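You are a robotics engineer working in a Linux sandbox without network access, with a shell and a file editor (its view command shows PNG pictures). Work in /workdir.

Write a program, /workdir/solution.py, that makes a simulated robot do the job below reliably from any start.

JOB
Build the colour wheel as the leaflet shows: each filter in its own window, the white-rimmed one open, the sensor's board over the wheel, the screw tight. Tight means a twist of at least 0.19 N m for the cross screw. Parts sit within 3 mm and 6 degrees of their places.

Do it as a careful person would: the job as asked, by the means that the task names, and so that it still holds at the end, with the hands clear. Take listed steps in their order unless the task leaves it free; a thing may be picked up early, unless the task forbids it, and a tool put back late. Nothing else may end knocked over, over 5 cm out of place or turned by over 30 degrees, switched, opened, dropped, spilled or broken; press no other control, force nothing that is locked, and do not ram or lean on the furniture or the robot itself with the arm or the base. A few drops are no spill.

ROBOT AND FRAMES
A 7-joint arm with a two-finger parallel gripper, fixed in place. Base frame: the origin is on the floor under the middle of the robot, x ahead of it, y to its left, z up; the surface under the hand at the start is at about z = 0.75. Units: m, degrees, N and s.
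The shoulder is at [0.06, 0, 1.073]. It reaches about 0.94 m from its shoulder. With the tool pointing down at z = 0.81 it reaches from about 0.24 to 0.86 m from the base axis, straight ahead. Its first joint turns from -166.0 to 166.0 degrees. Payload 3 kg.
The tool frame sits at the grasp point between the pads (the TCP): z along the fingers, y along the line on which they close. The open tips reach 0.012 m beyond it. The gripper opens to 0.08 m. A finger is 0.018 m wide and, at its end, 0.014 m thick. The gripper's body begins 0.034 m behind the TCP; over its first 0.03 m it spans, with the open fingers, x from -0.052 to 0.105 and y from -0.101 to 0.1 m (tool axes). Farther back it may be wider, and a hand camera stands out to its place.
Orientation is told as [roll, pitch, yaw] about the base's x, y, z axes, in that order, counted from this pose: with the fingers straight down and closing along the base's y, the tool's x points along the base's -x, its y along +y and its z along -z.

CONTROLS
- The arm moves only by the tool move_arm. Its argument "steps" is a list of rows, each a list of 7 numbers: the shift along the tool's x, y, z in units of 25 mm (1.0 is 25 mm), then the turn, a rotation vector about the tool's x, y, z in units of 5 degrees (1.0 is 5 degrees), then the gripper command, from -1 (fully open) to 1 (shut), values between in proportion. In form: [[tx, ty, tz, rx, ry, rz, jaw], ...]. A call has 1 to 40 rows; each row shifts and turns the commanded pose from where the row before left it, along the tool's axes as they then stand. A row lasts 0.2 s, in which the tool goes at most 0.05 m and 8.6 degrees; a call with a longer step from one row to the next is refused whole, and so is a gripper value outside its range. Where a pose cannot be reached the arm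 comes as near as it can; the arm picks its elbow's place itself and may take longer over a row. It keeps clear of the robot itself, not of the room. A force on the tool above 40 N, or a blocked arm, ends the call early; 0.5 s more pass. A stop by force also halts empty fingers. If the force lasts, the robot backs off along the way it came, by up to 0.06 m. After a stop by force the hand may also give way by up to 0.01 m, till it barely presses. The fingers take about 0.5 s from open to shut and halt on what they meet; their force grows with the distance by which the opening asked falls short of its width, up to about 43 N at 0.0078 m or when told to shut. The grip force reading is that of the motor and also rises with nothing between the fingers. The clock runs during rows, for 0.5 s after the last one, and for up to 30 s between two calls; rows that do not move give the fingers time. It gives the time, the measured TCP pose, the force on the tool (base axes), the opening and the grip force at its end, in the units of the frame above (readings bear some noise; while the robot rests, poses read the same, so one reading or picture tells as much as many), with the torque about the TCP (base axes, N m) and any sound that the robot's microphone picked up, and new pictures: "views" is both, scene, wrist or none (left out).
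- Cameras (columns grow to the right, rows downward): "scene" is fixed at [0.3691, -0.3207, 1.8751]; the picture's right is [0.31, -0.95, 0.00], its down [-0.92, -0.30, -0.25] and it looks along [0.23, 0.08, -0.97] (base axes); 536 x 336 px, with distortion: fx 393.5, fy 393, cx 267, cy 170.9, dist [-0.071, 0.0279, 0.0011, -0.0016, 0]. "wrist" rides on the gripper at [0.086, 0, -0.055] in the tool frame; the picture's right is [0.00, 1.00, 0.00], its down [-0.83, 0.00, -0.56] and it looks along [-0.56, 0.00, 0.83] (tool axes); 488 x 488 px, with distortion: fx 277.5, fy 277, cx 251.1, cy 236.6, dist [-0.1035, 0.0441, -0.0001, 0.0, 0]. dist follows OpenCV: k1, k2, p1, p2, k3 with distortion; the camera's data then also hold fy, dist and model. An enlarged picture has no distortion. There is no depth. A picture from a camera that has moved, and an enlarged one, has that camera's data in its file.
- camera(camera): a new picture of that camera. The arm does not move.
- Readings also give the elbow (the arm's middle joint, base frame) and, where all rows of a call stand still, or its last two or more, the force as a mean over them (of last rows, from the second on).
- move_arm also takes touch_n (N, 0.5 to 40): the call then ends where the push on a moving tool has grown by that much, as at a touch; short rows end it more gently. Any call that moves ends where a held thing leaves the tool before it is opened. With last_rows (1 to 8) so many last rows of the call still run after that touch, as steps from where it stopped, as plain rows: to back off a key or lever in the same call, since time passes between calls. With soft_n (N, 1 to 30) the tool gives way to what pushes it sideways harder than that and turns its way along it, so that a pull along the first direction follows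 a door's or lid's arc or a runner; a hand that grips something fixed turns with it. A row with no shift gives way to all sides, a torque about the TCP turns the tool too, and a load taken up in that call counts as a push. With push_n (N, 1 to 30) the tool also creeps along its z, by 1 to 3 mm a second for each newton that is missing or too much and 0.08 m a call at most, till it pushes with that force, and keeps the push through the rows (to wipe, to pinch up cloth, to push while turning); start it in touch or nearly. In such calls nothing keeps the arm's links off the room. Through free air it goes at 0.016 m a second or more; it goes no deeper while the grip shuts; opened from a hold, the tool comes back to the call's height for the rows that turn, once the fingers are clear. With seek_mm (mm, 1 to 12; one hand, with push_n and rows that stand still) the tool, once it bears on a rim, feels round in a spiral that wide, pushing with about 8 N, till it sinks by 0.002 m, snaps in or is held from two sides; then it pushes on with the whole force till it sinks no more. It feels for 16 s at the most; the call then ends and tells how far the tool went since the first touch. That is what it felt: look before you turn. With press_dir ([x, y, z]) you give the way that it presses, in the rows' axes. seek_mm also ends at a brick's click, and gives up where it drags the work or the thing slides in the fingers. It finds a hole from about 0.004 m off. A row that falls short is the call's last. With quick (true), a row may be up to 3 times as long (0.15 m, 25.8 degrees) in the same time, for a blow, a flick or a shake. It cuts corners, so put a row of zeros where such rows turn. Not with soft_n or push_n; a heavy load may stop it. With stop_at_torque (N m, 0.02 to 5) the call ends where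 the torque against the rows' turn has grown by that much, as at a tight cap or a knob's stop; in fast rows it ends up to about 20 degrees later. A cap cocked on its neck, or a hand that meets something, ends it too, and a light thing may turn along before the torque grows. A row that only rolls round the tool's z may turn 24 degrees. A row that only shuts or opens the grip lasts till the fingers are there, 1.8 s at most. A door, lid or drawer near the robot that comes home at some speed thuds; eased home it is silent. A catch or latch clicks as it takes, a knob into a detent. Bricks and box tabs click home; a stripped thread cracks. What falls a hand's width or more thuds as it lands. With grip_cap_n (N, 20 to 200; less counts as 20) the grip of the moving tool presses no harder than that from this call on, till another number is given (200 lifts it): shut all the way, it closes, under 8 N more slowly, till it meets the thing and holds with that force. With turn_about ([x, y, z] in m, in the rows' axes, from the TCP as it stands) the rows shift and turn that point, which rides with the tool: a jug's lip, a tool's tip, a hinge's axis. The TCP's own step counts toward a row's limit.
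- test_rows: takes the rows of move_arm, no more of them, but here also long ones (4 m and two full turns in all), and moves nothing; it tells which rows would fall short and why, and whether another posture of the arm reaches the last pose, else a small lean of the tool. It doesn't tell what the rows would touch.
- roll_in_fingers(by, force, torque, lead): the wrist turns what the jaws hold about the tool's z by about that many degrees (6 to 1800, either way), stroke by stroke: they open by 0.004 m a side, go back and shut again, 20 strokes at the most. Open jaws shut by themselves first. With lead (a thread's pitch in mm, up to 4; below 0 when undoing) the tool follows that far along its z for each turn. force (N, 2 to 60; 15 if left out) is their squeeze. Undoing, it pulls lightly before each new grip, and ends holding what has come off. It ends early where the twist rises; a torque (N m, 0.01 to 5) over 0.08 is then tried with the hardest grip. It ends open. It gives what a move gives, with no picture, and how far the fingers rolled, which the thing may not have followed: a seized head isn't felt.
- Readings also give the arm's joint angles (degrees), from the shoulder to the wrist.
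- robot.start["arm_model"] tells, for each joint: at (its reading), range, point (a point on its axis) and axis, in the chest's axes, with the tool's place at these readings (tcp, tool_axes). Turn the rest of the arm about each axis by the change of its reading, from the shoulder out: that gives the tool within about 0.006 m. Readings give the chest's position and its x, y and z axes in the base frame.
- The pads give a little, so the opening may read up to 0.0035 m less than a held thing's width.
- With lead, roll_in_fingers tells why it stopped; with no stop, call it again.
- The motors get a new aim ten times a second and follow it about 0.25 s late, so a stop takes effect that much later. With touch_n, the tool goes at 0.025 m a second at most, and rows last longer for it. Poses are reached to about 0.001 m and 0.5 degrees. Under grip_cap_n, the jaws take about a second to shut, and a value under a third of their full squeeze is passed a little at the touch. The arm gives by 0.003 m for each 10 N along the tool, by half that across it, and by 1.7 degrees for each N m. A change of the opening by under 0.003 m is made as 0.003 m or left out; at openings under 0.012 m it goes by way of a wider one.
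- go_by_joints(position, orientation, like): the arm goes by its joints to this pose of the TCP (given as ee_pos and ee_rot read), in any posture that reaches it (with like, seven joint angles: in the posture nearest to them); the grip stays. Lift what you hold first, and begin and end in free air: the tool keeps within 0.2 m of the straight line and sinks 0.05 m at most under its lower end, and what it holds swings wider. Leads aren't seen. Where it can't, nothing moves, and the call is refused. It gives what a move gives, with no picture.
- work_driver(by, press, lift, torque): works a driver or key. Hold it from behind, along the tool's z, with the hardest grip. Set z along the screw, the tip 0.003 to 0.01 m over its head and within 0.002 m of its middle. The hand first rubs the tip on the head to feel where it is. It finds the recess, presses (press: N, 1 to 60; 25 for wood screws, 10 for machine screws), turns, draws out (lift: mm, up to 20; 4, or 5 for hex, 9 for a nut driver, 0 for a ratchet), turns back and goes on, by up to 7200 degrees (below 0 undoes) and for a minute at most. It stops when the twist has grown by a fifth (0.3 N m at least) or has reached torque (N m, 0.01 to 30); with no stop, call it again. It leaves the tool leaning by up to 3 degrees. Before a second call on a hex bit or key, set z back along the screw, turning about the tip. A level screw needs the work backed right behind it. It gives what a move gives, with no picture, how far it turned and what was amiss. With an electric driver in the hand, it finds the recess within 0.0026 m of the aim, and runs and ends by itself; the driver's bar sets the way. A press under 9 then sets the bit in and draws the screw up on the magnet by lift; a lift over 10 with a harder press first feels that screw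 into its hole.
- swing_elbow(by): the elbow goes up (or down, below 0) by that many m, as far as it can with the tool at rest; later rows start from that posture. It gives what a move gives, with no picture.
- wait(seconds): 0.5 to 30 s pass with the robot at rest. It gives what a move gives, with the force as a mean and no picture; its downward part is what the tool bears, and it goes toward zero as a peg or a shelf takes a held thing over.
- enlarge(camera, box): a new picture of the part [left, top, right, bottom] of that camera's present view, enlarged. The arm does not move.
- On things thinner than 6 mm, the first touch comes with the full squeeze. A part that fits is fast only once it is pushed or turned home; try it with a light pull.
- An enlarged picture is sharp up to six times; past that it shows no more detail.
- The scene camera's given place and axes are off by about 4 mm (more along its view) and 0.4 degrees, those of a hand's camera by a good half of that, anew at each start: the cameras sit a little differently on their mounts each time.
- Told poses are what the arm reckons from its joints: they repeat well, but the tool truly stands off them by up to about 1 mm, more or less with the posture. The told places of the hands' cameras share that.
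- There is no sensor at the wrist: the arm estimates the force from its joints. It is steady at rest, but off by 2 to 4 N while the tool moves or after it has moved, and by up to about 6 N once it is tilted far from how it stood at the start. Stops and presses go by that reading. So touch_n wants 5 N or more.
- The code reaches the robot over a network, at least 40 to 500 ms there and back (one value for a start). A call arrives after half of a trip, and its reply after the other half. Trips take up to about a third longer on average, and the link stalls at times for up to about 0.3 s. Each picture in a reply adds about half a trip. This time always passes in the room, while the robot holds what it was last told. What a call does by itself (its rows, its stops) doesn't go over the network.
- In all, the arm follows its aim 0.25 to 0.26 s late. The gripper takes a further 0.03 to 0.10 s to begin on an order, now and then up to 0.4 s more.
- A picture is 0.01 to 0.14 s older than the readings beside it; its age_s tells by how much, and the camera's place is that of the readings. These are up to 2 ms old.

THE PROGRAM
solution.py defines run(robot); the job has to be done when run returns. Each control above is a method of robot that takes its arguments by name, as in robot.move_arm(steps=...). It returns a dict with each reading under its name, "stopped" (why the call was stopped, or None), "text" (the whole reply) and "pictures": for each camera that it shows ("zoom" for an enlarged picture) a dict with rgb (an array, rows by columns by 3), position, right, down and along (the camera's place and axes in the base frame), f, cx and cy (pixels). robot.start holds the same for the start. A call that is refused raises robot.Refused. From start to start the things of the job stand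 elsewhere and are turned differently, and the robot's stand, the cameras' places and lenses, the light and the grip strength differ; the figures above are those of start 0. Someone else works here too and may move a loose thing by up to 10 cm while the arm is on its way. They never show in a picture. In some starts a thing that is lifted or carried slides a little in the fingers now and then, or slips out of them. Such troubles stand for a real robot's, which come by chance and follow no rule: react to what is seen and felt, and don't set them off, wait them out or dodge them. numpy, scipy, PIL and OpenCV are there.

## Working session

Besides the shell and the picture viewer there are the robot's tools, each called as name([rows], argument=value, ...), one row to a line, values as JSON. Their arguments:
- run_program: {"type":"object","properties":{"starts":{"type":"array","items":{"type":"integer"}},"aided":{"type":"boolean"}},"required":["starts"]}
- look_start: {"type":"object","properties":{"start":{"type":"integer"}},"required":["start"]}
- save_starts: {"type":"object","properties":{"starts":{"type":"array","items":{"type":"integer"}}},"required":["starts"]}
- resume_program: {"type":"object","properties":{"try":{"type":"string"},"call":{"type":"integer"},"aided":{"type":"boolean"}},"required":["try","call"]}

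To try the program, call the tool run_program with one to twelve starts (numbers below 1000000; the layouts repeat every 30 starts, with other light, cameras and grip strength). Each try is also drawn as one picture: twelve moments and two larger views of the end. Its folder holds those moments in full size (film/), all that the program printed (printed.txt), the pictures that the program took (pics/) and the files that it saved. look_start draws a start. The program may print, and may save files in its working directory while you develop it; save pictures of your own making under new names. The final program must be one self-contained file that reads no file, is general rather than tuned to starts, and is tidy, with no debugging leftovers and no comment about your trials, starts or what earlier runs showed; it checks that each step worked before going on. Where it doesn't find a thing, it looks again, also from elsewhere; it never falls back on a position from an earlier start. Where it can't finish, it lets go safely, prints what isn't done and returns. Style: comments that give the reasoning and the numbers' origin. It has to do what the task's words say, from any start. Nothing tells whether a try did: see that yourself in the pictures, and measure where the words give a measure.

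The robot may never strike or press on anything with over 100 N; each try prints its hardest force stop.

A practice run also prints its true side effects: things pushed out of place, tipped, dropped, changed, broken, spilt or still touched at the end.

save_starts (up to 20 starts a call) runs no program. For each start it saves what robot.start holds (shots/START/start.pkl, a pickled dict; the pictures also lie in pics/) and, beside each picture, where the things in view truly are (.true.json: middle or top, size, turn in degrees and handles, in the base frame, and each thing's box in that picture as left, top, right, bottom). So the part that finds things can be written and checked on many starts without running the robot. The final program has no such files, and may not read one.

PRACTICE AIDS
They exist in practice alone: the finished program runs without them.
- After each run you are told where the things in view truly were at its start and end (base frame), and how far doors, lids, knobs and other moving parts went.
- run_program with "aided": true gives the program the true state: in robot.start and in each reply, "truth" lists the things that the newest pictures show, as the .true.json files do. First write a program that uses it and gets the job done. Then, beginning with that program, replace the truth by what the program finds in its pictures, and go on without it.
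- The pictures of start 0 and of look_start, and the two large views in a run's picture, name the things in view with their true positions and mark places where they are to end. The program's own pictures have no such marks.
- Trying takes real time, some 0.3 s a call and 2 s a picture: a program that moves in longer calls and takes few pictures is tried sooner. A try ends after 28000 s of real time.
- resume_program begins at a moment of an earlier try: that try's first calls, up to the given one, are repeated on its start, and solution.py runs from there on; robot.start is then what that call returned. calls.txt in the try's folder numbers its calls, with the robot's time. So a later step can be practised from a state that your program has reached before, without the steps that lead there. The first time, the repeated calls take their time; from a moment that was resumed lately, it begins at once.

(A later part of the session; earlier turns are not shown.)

View /workdir/tmp/a.png

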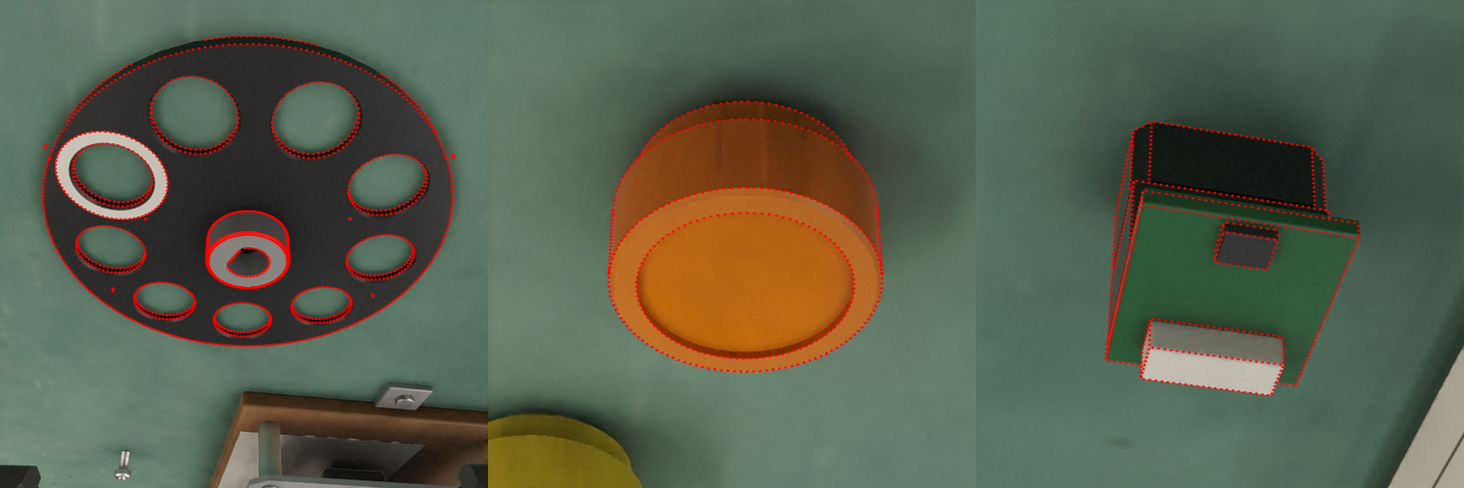

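```bash
cd /workdir && ls -la . src tmp runs && cat build.py && cat src/10_geometry.py src/20_shape.py
```

```text
.:
total 60
drwxr-xr-x  8 agent agent  4096 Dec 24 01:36 .
drwxr-xr-x 22 root  root   4096 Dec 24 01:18 ..
-rw-r--r--  1 agent agent   232 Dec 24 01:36 build.py
drwxr-xr-x  2 agent agent  4096 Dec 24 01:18 pics
drwxr-xr-x 11 agent agent  4096 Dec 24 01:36 runs
drwxr-xr-x 32 agent agent  4096 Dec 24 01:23 shots
-rw-r--r--  1 agent agent 23761 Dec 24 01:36 solution.py
drwxr-xr-x  2 agent agent  4096 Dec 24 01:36 src
drwxr-xr-x  3 agent agent  4096 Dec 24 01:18 start0
drwxr-xr-x  2 agent agent  4096 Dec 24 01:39 tmp

runs:
total 44
drwxr-xr-x 11 agent agent 4096 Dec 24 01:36 .
drwxr-xr-x  8 agent agent 4096 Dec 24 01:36 ..
drwxr-xr-x  3 agent agent 4096 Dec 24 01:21 002_start1
drwxr-xr-x  4 agent agent 4096 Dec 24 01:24 004_start0
drwxr-xr-x  4 agent agent 4096 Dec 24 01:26 005_start0
drwxr-xr-x  4 agent agent 4096 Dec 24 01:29 006_start0
drwxr-xr-x  4 agent agent 4096 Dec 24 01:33 007_start4
drwxr-xr-x  4 agent agent 4096 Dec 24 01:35 008_start0
drwxr-xr-x  4 agent agent 4096 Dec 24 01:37 009_start0
drwxr-xr-x  4 agent agent 4096 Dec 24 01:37 009_start1
drwxr-xr-x  4 agent agent 4096 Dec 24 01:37 009_start7

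src:
total 64
drwxr-xr-x 2 agent agent 4096 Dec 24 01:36 .
drwxr-xr-x 8 agent agent 4096 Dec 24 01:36 ..
-rw-r--r-- 1 agent agent 1837 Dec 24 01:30 10_geometry.py
-rw-r--r-- 1 agent agent 5923 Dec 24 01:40 20_shape.py
-rw-r--r-- 1 agent agent 7672 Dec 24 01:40 30_things.py
-rw-r--r-- 1 agent agent 8917 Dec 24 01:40 40_vision.py
-rw-r--r-- 1 agent agent 9096 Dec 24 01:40 50_hand.py
-rw-r--r-- 1 agent agent 8860 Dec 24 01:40 60_survey.py

tmp:
total 10804
drwxr-xr-x 2 agent agent    4096 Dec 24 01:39 .
drwxr-xr-x 8 agent agent    4096 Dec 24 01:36 ..
-rw-r--r-- 1 agent agent   42305 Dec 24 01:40 _all.py
-rw-r--r-- 1 agent agent  843243 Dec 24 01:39 a.png
-rw-r--r-- 1 agent agent 2107027 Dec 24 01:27 b.png
-rw-r--r-- 1 agent agent    2220 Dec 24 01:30 base.pkl
-rw-r--r-- 1 agent agent     408 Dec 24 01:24 cat.py
-rw-r--r-- 1 agent agent    3495 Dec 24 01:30 dev.py
-rw-r--r-- 1 agent agent    1299 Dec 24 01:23 lib0.py
-rw-r--r-- 1 agent agent    1863 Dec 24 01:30 m_base.py
-rw-r--r-- 1 agent agent    2577 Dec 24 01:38 m_fing.py
-rw-r--r-- 1 agent agent     898 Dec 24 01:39 m_fing2.py
-rw-r--r-- 1 agent agent    3269 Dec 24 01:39 m_parts.py
-rw-r--r-- 1 agent agent     658 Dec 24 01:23 sheet.py
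-rw-r--r-- 1 agent agent 3179165 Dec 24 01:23 sheet0.png
-rw-r--r-- 1 agent agent 3203575 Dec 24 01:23 sheet1.png
-rw-r--r-- 1 agent agent 1605998 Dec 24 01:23 sheet2.png
-rw-r--r-- 1 agent agent    1493 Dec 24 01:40 t_fix.py
-rw-r--r-- 1 agent agent     899 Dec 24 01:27 tr.py
-rw-r--r-- 1 agent agent    1481 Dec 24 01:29 tri.py
-rw-r--r-- 1 agent agent     693 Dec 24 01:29 tri2.py
-rw-r--r-- 1 agent agent    1023 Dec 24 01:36 x_survey.py
import sys,glob
s=''.join(open(f).read() for f in sorted(glob.glob('/workdir/src/[0-9]*.py'))).rstrip()+'\n'
for f in sys.argv[1:]: s+='\n\n'+open(f).read()
open('/workdir/solution.py','w').write(s); compile(s,'solution.py','exec')
import itertools

import cv2
import numpy as np
from scipy import ndimage
from scipy.optimize import least_squares, linear_sum_assignment
from scipy.spatial.transform import Rotation

# ----------------------------------------------------------------------------
# Poses. Lengths are in mm and angles in degrees; a pose is a 4 x 4 matrix.
# ----------------------------------------------------------------------------

UP = np.array([0.0, 0.0, 1.0])


def shift(x=0.0, y=0.0, z=0.0):
    pose = np.eye(4)
    pose[:3, 3] = x, y, z
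    return pose


def turn(x=0.0, y=0.0, z=0.0):
    """The pose that turns by a rotation vector."""
    pose = np.eye(4)
    pose[:3, :3] = cv2.Rodrigues(np.radians([float(x), float(y), float(z)]))[0]
    return pose


def nudge(six):
    return shift(*six[:3]) @ turn(*six[3:])


def inv(pose):
    out = np.eye(4)
    out[:3, :3] = pose[:3, :3].T
    out[:3, 3] = -pose[:3, :3].T @ pose[:3, 3]
    return out


def as_six(pose):
    """Shift and rotation vector of a pose: the inverse of nudge."""
    return np.r_[pose[:3, 3], Rotation.from_matrix(pose[:3, :3]).as_rotvec(degrees=True)]


def carry(pose, points):
    return np.asarray(points, float) @ pose[:3, :3].T + pose[:3, 3]


def unit(v):
    return v / np.maximum(np.linalg.norm(v, axis=-1, keepdims=True), 1e-9)


def length(v):
    return float(np.linalg.norm(v))


def wrap(angle, period=360.0):
    return (angle + period / 2) % period - period / 2


def bearing(v):
    return float(np.degrees(np.arctan2(v[1], v[0])))


def heading(angle):
    return np.array([np.cos(np.radians(angle)), np.sin(np.radians(angle)), 0.0])


def yaw_of(pose):
    return bearing(pose[:3, 0])


def tilt_of(pose):
    return float(np.degrees(np.arccos(np.clip(pose[2, 2], -1, 1))))


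def upright(x, y, z, yaw=0.0):
    return shift(x, y, z) @ turn(z=yaw)


# ----------------------------------------------------------------------------
# Shapes: the edges that a thing shows to a camera.
# ----------------------------------------------------------------------------

class Shape:
    """Sampled edges of a thing, and the solids that can hide them."""

    def __init__(self, step):
        self.step = step
        self.points = np.zeros((0, 3))
        self.tangents = np.zeros((0, 3))
        self.rounds = []
        self.prisms = []
        self.hulls = []         # the corners of each solid

    def _add(self, points, tangents):
        self.points = np.vstack([self.points, points])
        self.tangents = np.vstack([self.tangents, tangents])
        return self

    def line(self, a, b):
        a, b = np.array(a, float), np.array(b, float)
        n = max(1, int(length(b - a) / self.step))
        along = (np.arange(n)[:, None] + 0.5) / n
        return self._add(a + along * (b - a), np.tile(unit(b - a), (n, 1)))

    def circle(self, r, z, at=(0, 0), arc=(0, 360)):
        a = np.linspace(*np.radians(arc), max(14, int(2 * np.pi * r / self.step)), endpoint=False)
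        return self._add(np.c_[at[0] + r * np.cos(a), at[1] + r * np.sin(a), z + 0 * a],
                         np.c_[-np.sin(a), np.cos(a), 0 * a])

    def loop(self, corners, z):
        for a, b in zip(corners, np.roll(corners, -1, axis=0)):
            self.line([*a, z], [*b, z])
        return self

    def cylinder(self, r, z0, z1, at=(0, 0), bores=(), top=True, foot=True):
        """An upright cylinder; each bore through it is a radius and a place."""
        self.rounds.append((np.array(at, float), r, bores, z0, z1))
        self.hulls.append(np.array([[*(at + r * heading(a)[:2]), z]
                                    for a in range(0, 360, 20) for z in (z0, z1)]))
        if top:
            self.circle(r, z1, at)
        if foot:
            self.circle(r, z0, at)
        return self

    def prism(self, corners, z0, z1, top=True, foot=True, sides=True):
        """A convex outline, given anticlockwise, drawn up from z0 to z1."""
        corners = np.array(corners, float)
        side = unit(np.roll(corners, -1, axis=0) - corners)
        normals = np.c_[side[:, 1], -side[:, 0]]
        self.prisms.append((normals, (normals * corners).sum(1), z0, z1))
        self.hulls.append(np.array([[*corner, z] for corner in corners for z in (z0, z1)]))
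        if top:
            self.loop(corners, z1)
        if foot:
            self.loop(corners, z0)
        for corner in corners if sides else []:
            self.line([*corner, z0], [*corner, z1])
        return self

    def hides(self, points, eye, skin=0.08):
        """Which points lie behind a solid, as seen from the eye.

        The solids are shrunk by the skin, so that no edge hides itself.
        """
        ray = unit(eye - points)
        ray = np.where(np.abs(ray) < 1e-6, 1e-6, ray)
        hidden = np.zeros(len(points), bool)

        def between(z0, z1):
            t = (np.array([[z0 + skin], [z1 - skin]]) - points[:, 2]) / ray[:, 2]
            return np.maximum(t.min(0), 0), t.max(0)

        def within(at, r):
            d, v = points[:, :2] - at, ray[:, :2]
            a, b = (v * v).sum(1), (d * v).sum(1)
            root = np.sqrt(np.maximum(b * b - a * ((d * d).sum(1) - r * r), 0))
            return (-b - root) / a, (-b + root) / a

        for at, r, bores, z0, z1 in self.rounds:
            (near, far), (enter, leave) = between(z0, z1), within(at, r - skin)
            near, far = np.maximum(near, enter), np.minimum(far, leave)
            hit = near < far
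            for bore, middle in bores:
                enter, leave = within(middle, bore + skin)
                hit &= (near < enter) | (far > leave)
            hidden |= hit
        for normals, offsets, z0, z1 in self.prisms:
            near, far = between(z0, z1)
            rate = ray[:, :2] @ normals.T
            t = (offsets - skin - points[:, :2] @ normals.T) / np.where(rate == 0, 1e-9, rate)
            hidden |= (np.maximum(near, np.where(rate < 0, t, -np.inf).max(1))
                       < np.minimum(far, np.where(rate >= 0, t, np.inf).min(1)))
        return hidden

    def edges(self, eye):
        """All edge points and tangents, with the flanks of the cylinders."""
        points, tangents = [self.points], [self.tangents]
        for at, r, _, z0, z1 in self.rounds:
            d = eye[:2] - at
            half = np.degrees(np.arccos(min(1.0, r / max(length(d), 1e-6))))
            n = max(1, int(1.5 * (z1 - z0) / self.step))
            z = z0 + (z1 - z0) * (np.arange(n) + 0.5) / n
            for side in (-half, half):
                xy = at + r * heading(bearing(d) + side)[:2]
                points.append(np.c_[np.tile(xy, (n, 1)), z])
                tangents.append(np.tile(UP, (n, 1)))
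        return np.vstack(points), np.vstack(tangents)

    def distance(self, points):
        """How far each point is from the solids, at least; below zero inside them."""
        xy, z = points[:, :2], points[:, 2]
        solids = [(np.hypot(*(xy - at).T) - r, z0, z1) for at, r, _, z0, z1 in self.rounds]
        solids += [((normals @ xy.T - offsets[:, None]).max(0), z0, z1)
                   for normals, offsets, z0, z1 in self.prisms]
        return np.min([np.maximum(aside, np.maximum(z0 - z, z - z1))
                       for aside, z0, z1 in solids], axis=0)


def rectangle(x0, x1, y0, y1, cut=0.0):
    """Corners of a rectangle, anticlockwise, with its corners cut off if asked."""
    if not cut:
        return [(x0, y0), (x1, y0), (x1, y1), (x0, y1)]
    return [(x0 + cut, y0), (x1 - cut, y0), (x1, y0 + cut), (x1, y1 - cut),
            (x1 - cut, y1), (x0 + cut, y1), (x0, y1 - cut), (x0, y0 + cut)]


def ring(r, z, at=(0, 0)):
    """Twelve points on a level circle."""
    return np.array([r * heading(a) + [*at, z] for a in range(15, 360, 30)])
```

```bash
cd /workdir && cat src/30_things.py src/40_vision.py
```

```text
# ----------------------------------------------------------------------------
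# The things of the job. Their sizes were measured with the hand camera. Each
# has its origin under its middle, on the face that it stands on.
# ----------------------------------------------------------------------------

TABLE = 750.0

# The stand's frame: origin on the table under the shaft, x to the right and y
# to the back as in the leaflet's view from above.
PLATE_TOP, FLAT_TOP, SHAFT_TOP, PIN_TOP = 45.0, 71.0, 82.0, 53.0
PLATE = rectangle(-80, 130, -78, 78, 8)
PINS = [(85, -14), (85, -2), (87, 34), (119, 66)]
WINDOW_CIRCLE = 50.0
# Anticlockwise from the white-rimmed window, as the leaflet has them.
COLOURS = ["red", "orange", "yellow", "green", "teal", "blue", "purple", "pink"]


def window(k):
    """Middle of the wheel's k-th window; the white-rimmed one, 0, faces the shaft's flat."""
    return WINDOW_CIRCLE * heading(-90 + 40 * k)[:2]


def stand_shape():
    shape = Shape(2.5).prism(PLATE, PLATE_TOP - 3, PLATE_TOP, sides=False)
    shape.step = 1.2
    shape.circle(12, PLATE_TOP, window(0))
    for at in [(120, -67), (-70, -67), (-70, 67), (55, 67)]:
        shape.cylinder(4.2, PLATE_TOP, PLATE_TOP + 1.8, at, foot=False)
    for at in PINS:
        shape.cylinder(1.52, PLATE_TOP, PIN_TOP - 0.7, at)
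    shape.cylinder(6.9, PLATE_TOP, FLAT_TOP, top=False, foot=False)
    shape.cylinder(4.15, FLAT_TOP, SHAFT_TOP - 0.4, foot=False).circle(2.7, SHAFT_TOP)
    return shape


def wheel_shape():
    bores = [(12.3, window(k)) for k in range(9)]
    shape = Shape(2.0).cylinder(69, 0, 4, bores=bores).circle(17.05, 4.1, window(0))
    for r, at in bores:
        shape.circle(r, 3.1, at).circle(r, 1.0, at)
    shape.step = 1.0
    shape.cylinder(14, 4.6, 14.5).cylinder(13.5, 14.5, 15, foot=False)
    return shape.circle(7.3, 15, arc=(-45, 225)).line([-4.5, -5.4, 15], [4.5, -5.4, 15])


def spacer_shape():
    shape = Shape(0.9).cylinder(12, 0.5, 11.5, bores=[(7.8, (0, 0))])
    shape.cylinder(11.5, 11.5, 12, bores=[(8.3, (0, 0))], foot=False)
    return shape.circle(8.3, 12).circle(7.3, 11).circle(7.3, 1)


def fan_shape():
    shape = Shape(1.2).prism(rectangle(-20.5, 20.5, -20.5, 20.5, 2), 0, 15, foot=True)
    for at in rectangle(-16, 16, -16, 16):
        shape.circle(2.1, 15, at)
    return shape.circle(17.3, 15).circle(7, 14.5)


def sensor_shape():
    """The origin is between its two pin holes; the board overhangs towards -x."""
    shape = Shape(0.9).prism(rectangle(-9, 9, -12, 12, 2), 0, 10.4, top=False, foot=True)
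    shape.prism(rectangle(-8.85, 8.85, -11.9, 11.9), 10.4, 21.8, top=False, foot=True)
    shape.prism(rectangle(-18.25, 8.95, -12, 12), 21.8, 23.6, foot=True)
    shape.prism(rectangle(0, 6.05, -8, 8), 23.6, 27.9, foot=True)
    return shape.prism(rectangle(-17.6, -12.65, -3, 3), 23.6, 25, foot=True)


def box(x, y, z):
    return Shape(3.0).prism(rectangle(-x / 2, x / 2, -y / 2, y / 2), 0, z, foot=True)


STAND = stand_shape()
# The board with its two tabs, and the space between it and the plate.
FOOT = (Shape(3.0).prism(rectangle(-90, 140, -85, 85), 0, 10).prism(PLATE, 10, PLATE_TOP - 3)
        .prism(rectangle(-112, 162, -12, 12), 0, 6))
HOLDER = box(52, 40, 16)
TOOL_BLOCK = box(105, 70, 70).cylinder(16, 90, 196)     # with the screwdriver's handle
BIN = box(300, 200, 150)
LEAFLET = Shape(5.0).prism(rectangle(-210, 210, 0, 323), -4, 0, sides=False)
LEAFLET_SLOPE = shift(z=2) @ turn(x=55)


def hsv(rgb):
    """Hue in degrees, saturation and value from 0 to 1."""
    rgb = np.asarray(rgb, np.float32) / 255
    out = cv2.cvtColor(rgb.reshape(1, -1, 3), cv2.COLOR_RGB2HSV).reshape(rgb.shape)
    return out[..., 0], out[..., 1], out[..., 2]


def coloured(middle, spread, least, most=1.0):
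    """A test for a range of hue and of saturation."""
    return lambda hue, saturation, value: ((np.abs(wrap(hue - middle)) < spread) & (value > 0.06)
                                           & (saturation > least) & (saturation <= most))


def is_pale(hue, saturation, value):
    # Glare makes the green table pale too, so greenish things must be nearly grey.
    return (saturation < np.where(np.abs(hue - 155) < 45, 0.17, 0.33)) & (value > 0.2)


def is_dark(hue, saturation, value):
    return (value < 0.15) | ((value < 0.45) & (saturation < 0.3))


is_table = coloured(155, 35, 0.2)
is_wood = coloured(26, 16, 0.35)
is_brass = coloured(45, 18, 0.35)
is_board = coloured(140, 35, 0.25)
FILTER_TESTS = {"red": coloured(358, 13, 0.55), "orange": coloured(27, 13, 0.5),
                "yellow": coloured(54, 14, 0.5), "green": coloured(125, 20, 0.45),
                "teal": coloured(180, 17, 0.55), "blue": coloured(227, 20, 0.5),
                "purple": coloured(275, 22, 0.45), "pink": coloured(329, 22, 0.2, 0.7)}


class Part:
    """A part: how it looks, where it is gripped and where it goes.

    paint: points on it, each group with the test that its colour passes.
    width, tips: it is gripped across this width (along its y), with the
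        fingertips this high above its foot.
    seat: its place in the stand's frame.
    entry, clear: how far above the seat it can first catch on something, and
        from where on it is free to move sideways.
    period: the turn after which it fits again; 0 if it is round.
    """

    def __init__(self, name, shape, paint, width, tips, seat, entry, clear, period=0):
        self.name, self.shape, self.paint = name, shape, paint
        self.width, self.tips, self.period = width, tips, period
        self.seat, self.entry, self.clear = shift(*seat), entry, clear
        self.corners = np.vstack(shape.hulls)
        self.height = self.corners[:, 2].max()
        self.radius = np.hypot(*self.corners[:, :2].T).max()
        self.middle = UP * self.height / 2


SPACER = Part("shaft spacer", spacer_shape(), [(ring(10, 12), is_pale)],
              width=24, tips=2.5, seat=(0, 0, PLATE_TOP), entry=26, clear=37)
WHEEL = Part("wheel disc", wheel_shape(),
             [(ring(30, 4), is_dark), (ring(15, 4, window(0)), is_pale)],
             width=28, tips=6, seat=(0, 0, 57), entry=14, clear=25, period=360)
FILTER_SHAPE = Shape(0.9).cylinder(14, 6, 15.5).cylinder(12, 1.2, 6, top=False).circle(11.15, 16)
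FILTERS = {colour: Part(colour + " filter", FILTER_SHAPE, [(ring(7, 15.6), FILTER_TESTS[colour])],
                        width=28, tips=7.5, seat=(*window(k + 1), 55), entry=6, clear=17)
           for k, colour in enumerate(COLOURS)}
DISC = Part("retaining disc",
            Shape(1.2).cylinder(38.5, 0, 1.5).cylinder(12, 1.7, 11)
            .cylinder(11.5, 11, 11.5, foot=False).circle(4.45, 11.5),
            [(ring(27, 1.5), is_pale), (ring(8, 11.5), is_brass)],
            width=24, tips=3.5, seat=(0, 0, 72), entry=10, clear=10)
SCREW = Part("cross screw",
             Shape(0.4).cylinder(5.5, 13.9, 16.8).cylinder(3, 1.2, 13.9, top=False).circle(4.4, 18),
             [(ring(3.8, 18), is_pale)],
             width=11, tips=12, seat=(0, 0, 69.6), entry=13.9, clear=13.9)
FAN = Part("cooling fan", fan_shape(), [(ring(19, 15), is_dark), (ring(4, 15), is_pale)],
           width=41, tips=3.5, seat=(103, 50, PLATE_TOP), entry=8, clear=8, period=90)
SENSOR = Part("home sensor", sensor_shape(),
              [(ring(1.5, 28, (3, 0)), is_pale), (ring(2.5, 23.6, (-9, 0)), is_board)],
              width=24, tips=8, seat=(85, -8, PLATE_TOP), entry=8, clear=8, period=360)
# The leaflet's steps 2 to 8.
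PARTS = [SPACER, WHEEL,
         *(FILTERS[colour] for colour in ("green", "yellow", "orange", "red")),
         *(FILTERS[colour] for colour in ("pink", "purple", "blue", "teal")),
         DISC, SCREW, FAN, SENSOR]


# ----------------------------------------------------------------------------
# Pictures, and fitting shapes to them.
# ----------------------------------------------------------------------------

def told_pose(picture):
    """The camera's pose as told: x right, y down, z along the view."""
    pose = shift(*(1000 * np.asarray(picture["position"])))
    u, _, vt = np.linalg.svd(np.c_[picture["right"], picture["down"], picture["along"]])
    pose[:3, :3] = u @ vt
    return pose


class View:
    """An enlarged picture (these have no distortion) with its camera."""

    def __init__(self, picture, correction):
        self.told = told_pose(picture)
        self.pose = self.told @ correction
        self.f = picture["f"]
        self.centre = np.array([picture["cx"], picture["cy"]])
        self.rgb = np.asarray(picture["rgb"], np.uint8)
        self.size = np.array(self.rgb.shape[1::-1])
        # The root lifts edges among dark things to the weight of bright ones.
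        self.tone = 16 * np.sqrt(self.rgb.astype(np.float32) + 8)
        self.blockers = []          # (shape, pose) of what stands in the way
        self.open = np.pad(np.ones(self.size[::-1] - 4, bool), 2)   # pixels that show the room
        self._blurred = {}

    @property
    def eye(self):
        return self.pose[:3, 3]

    def project(self, points):
        local = carry(inv(self.pose), points)
        return self.centre + self.f * local[..., :2] / np.maximum(local[..., 2:], 1.0)

    def on_plane(self, pixels, z):
        flat = (np.asarray(pixels, float) - self.centre) / self.f
        ray = flat @ self.pose[:3, :2].T + self.pose[:3, 2]
        return self.eye + ray * (z - self.eye[2]) / np.minimum(ray[..., 2:], -1e-3)

    def scale(self, point):
        """Pixels per mm at a point."""
        return self.f / max(1.0, (point - self.eye) @ self.pose[:3, 2])

    def blurred(self, sigma):
        sigma = round(sigma, 1)
        if sigma not in self._blurred:
            self._blurred[sigma] = cv2.GaussianBlur(self.tone, (0, 0), sigma)
        return self._blurred[sigma]

    def shows(self, points, border=4):
        pixels = self.project(points)
        seen = ((pixels > border) & (pixels < self.size - 1 - border)).all(1)
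        for shape, pose in self.blockers:
            back = inv(pose)
            seen &= ~shape.hides(carry(back, points), carry(back, self.eye), skin=-0.4)
        return seen

    def outline(self, shape, pose):
        """Visible edge points in the shape's frame, their pixels and the normals there."""
        eye = carry(inv(pose), self.eye)
        points, tangents = shape.edges(eye)
        keep = ~shape.hides(points, eye) & self.shows(carry(pose, points))
        points, tangents = points[keep], tangents[keep]
        pixels = self.project(carry(pose, points))
        along = self.project(carry(pose, points + 0.05 * tangents)) - pixels
        # An edge seen end on has no direction in the picture.
        keep = np.linalg.norm(along, axis=1) > 0.0125 * self.scale(pose[:3, 3])
        along = unit(along[keep])
        return points[keep], pixels[keep], np.c_[-along[:, 1], along[:, 0]]

    def silhouette(self, shape, pose):
        mask = np.zeros(self.open.shape, np.uint8)
        for corners in shape.hulls:
            pixels = self.project(carry(pose, corners)).clip(-9000, 9000)
            cv2.fillConvexPoly(mask, cv2.convexHull((8 * pixels).astype(np.int32)), 1, shift=3)
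        return mask.view(bool)

    def colour(self, points):
        """Median colour at those of the points that are in view, or None."""
        points = points[self.shows(points)]
        if len(points) < 3:
            return None
        return np.median(sample(self.rgb, self.project(points)[None])[0], axis=0)


def sample(image, pixels):
    pixels = pixels.astype(np.float32)
    return cv2.remap(image, pixels[..., 0], pixels[..., 1], cv2.INTER_LINEAR,
                     borderMode=cv2.BORDER_REPLICATE)


def find_edges(view, pixels, normals, reach):
    """Offset of the best edge along each normal (pixels) and its weight, 0 to 1."""
    sigma = max(0.8, reach / 6)
    step = sigma / 2
    offsets = step * np.arange(-int(reach / step) - 3, int(reach / step) + 4)
    line = pixels[:, None] + offsets[None, :, None] * normals[:, None]
    aside = 1.3 * sigma * np.c_[normals[:, 1], -normals[:, 0]][:, None]
    profile = sum(sample(view.blurred(sigma), line + k * aside) for k in (-1, 0, 1)) / 3
    slope = np.sqrt(((profile[:, 4:] - profile[:, :-4]) ** 2).mean(2))
    before, here, after, offsets = slope[:, :-2], slope[:, 1:-1], slope[:, 2:], offsets[3:-3]
    peak = (here >= before) & (here > after)
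    best = (peak * np.sqrt(here) * np.exp(-(offsets / reach) ** 2)).argmax(1)
    a, b, c, peak = (v[np.arange(len(best)), best] for v in (before, here, after, peak))
    fine = np.clip(0.5 * (a - c) / np.minimum(a - 2 * b + c, -1e-6), -1, 1)
    # Grain makes steps of up to about 2 tone values; real edges make 5 and more.
    return offsets[best] + step * fine, peak * np.clip((b - 1.5) / 5, 0, 1)


def fit(views, shape, pose, slack, reach=2.0, pivot=(0, 0, 0)):
    """Draw a shape onto the edges in the views, from up to `reach` mm off.

    `slack` tells how far the pose may plausibly move in each of its own six
    directions (mm and degrees, turning about the pivot; 0 holds it).
    Gives the pose and the share of the visible outline that was found.
    """
    slack = np.array(slack, float)
    free = slack > 0
    moved = np.zeros(6)
    finest = 1.6 / max(view.scale(carry(pose, pivot)) for view in views)
    share = 0.0
    for mm in [reach] + list(np.geomspace(max(reach, finest), finest, 6)) + [finest]:
        rows, gaps, weights, spans = [], [], [], []
        for view in views:
            points, pixels, normals = view.outline(shape, pose)
            if len(points) < 8:
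                continue
            span = max(2.0, mm * view.scale(carry(pose, pivot)))
            gap, weight = find_edges(view, pixels, normals, span)
            to_camera = inv(view.pose) @ pose
            local = carry(to_camera, points)
            pull = np.c_[normals, -(normals * local[:, :2]).sum(1) / local[:, 2]]
            pull = pull * view.f / local[:, 2:] @ to_camera[:3, :3]
            rows.append(np.c_[pull, np.radians(np.cross(points - pivot, pull))])
            gaps.append(gap)
            weights.append(weight)
            spans.append(np.full(len(gap), span))
        if not rows:
            return pose, 0.0
        rows, gaps, weights, spans = (np.concatenate(v) for v in (rows, gaps, weights, spans))
        change = np.zeros(6)
        for _ in range(3):
            rest = gaps - rows @ change
            weight = weights / (1 + (rest / (0.3 * spans)) ** 2) / (0.5 * spans) ** 2
            a = rows[:, free]
            change[free] = np.linalg.solve(
                a.T @ (a * weight[:, None]) + np.diag(slack[free] ** -2.0),
                a.T @ (weight * gaps) - moved[free] / slack[free] ** 2)
        moved += change
        pose = pose @ shift(*pivot) @ nudge(change) @ inv(shift(*pivot))
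        share = float(np.mean(np.minimum(1, 2 * weights) * (np.abs(gaps - rows @ change) < 1.2)))
    return pose, share


def search(view, shape, poses, offsets, step, count=3):
    """Try the poses at all the offsets, which lie `step` mm apart, and give the best.

    A pose scores by how well the picture's edges run along the shape's own.
    """
    sigma = max(0.8, 0.5 * step * view.scale(poses[0][:3, 3]))
    dx, dy = (cv2.Sobel(view.blurred(sigma), cv2.CV_32F, *order) * sigma / 8
              for order in ((1, 0), (0, 1)))
    # Edge directions as doubled angles, so that dark to light equals light to dark.
    strength = (dx * dx + dy * dy).mean(2)
    field = np.dstack([(dx * dx - dy * dy).mean(2), 2 * (dx * dy).mean(2)])
    field /= ((strength + 16) ** 0.8)[..., None]
    scored = []
    for pose in poses:
        points, _, normals = view.outline(shape, pose)
        if len(points) < 20:
            continue
        some = np.linspace(0, len(points) - 1, min(len(points), 200)).astype(int)
        (nx, ny), points = normals[some].T, carry(pose, points[some])
        met = sample(field, view.project(points + offsets[:, None]).clip(-9, 9999))
        score = (met[..., 0] * (nx * nx - ny * ny) + met[..., 1] * 2 * nx * ny).mean(1)
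        for _ in range(count):
            best = score.argmax()
            scored.append((score[best], shift(*offsets[best]) @ pose))
            score[np.linalg.norm(offsets - offsets[best], axis=1) < 2.5 * step] = -9
    return [pose for _, pose in sorted(scored, key=lambda item: -item[0])[:count]]


def grid(span, step, axes=np.eye(3)[:2]):
    """Offsets of up to `span` along each of the axes."""
    ticks = step * np.arange(-int(span / step), int(span / step) + 1)
    return np.array(list(itertools.product(ticks, repeat=len(axes)))) @ axes
```

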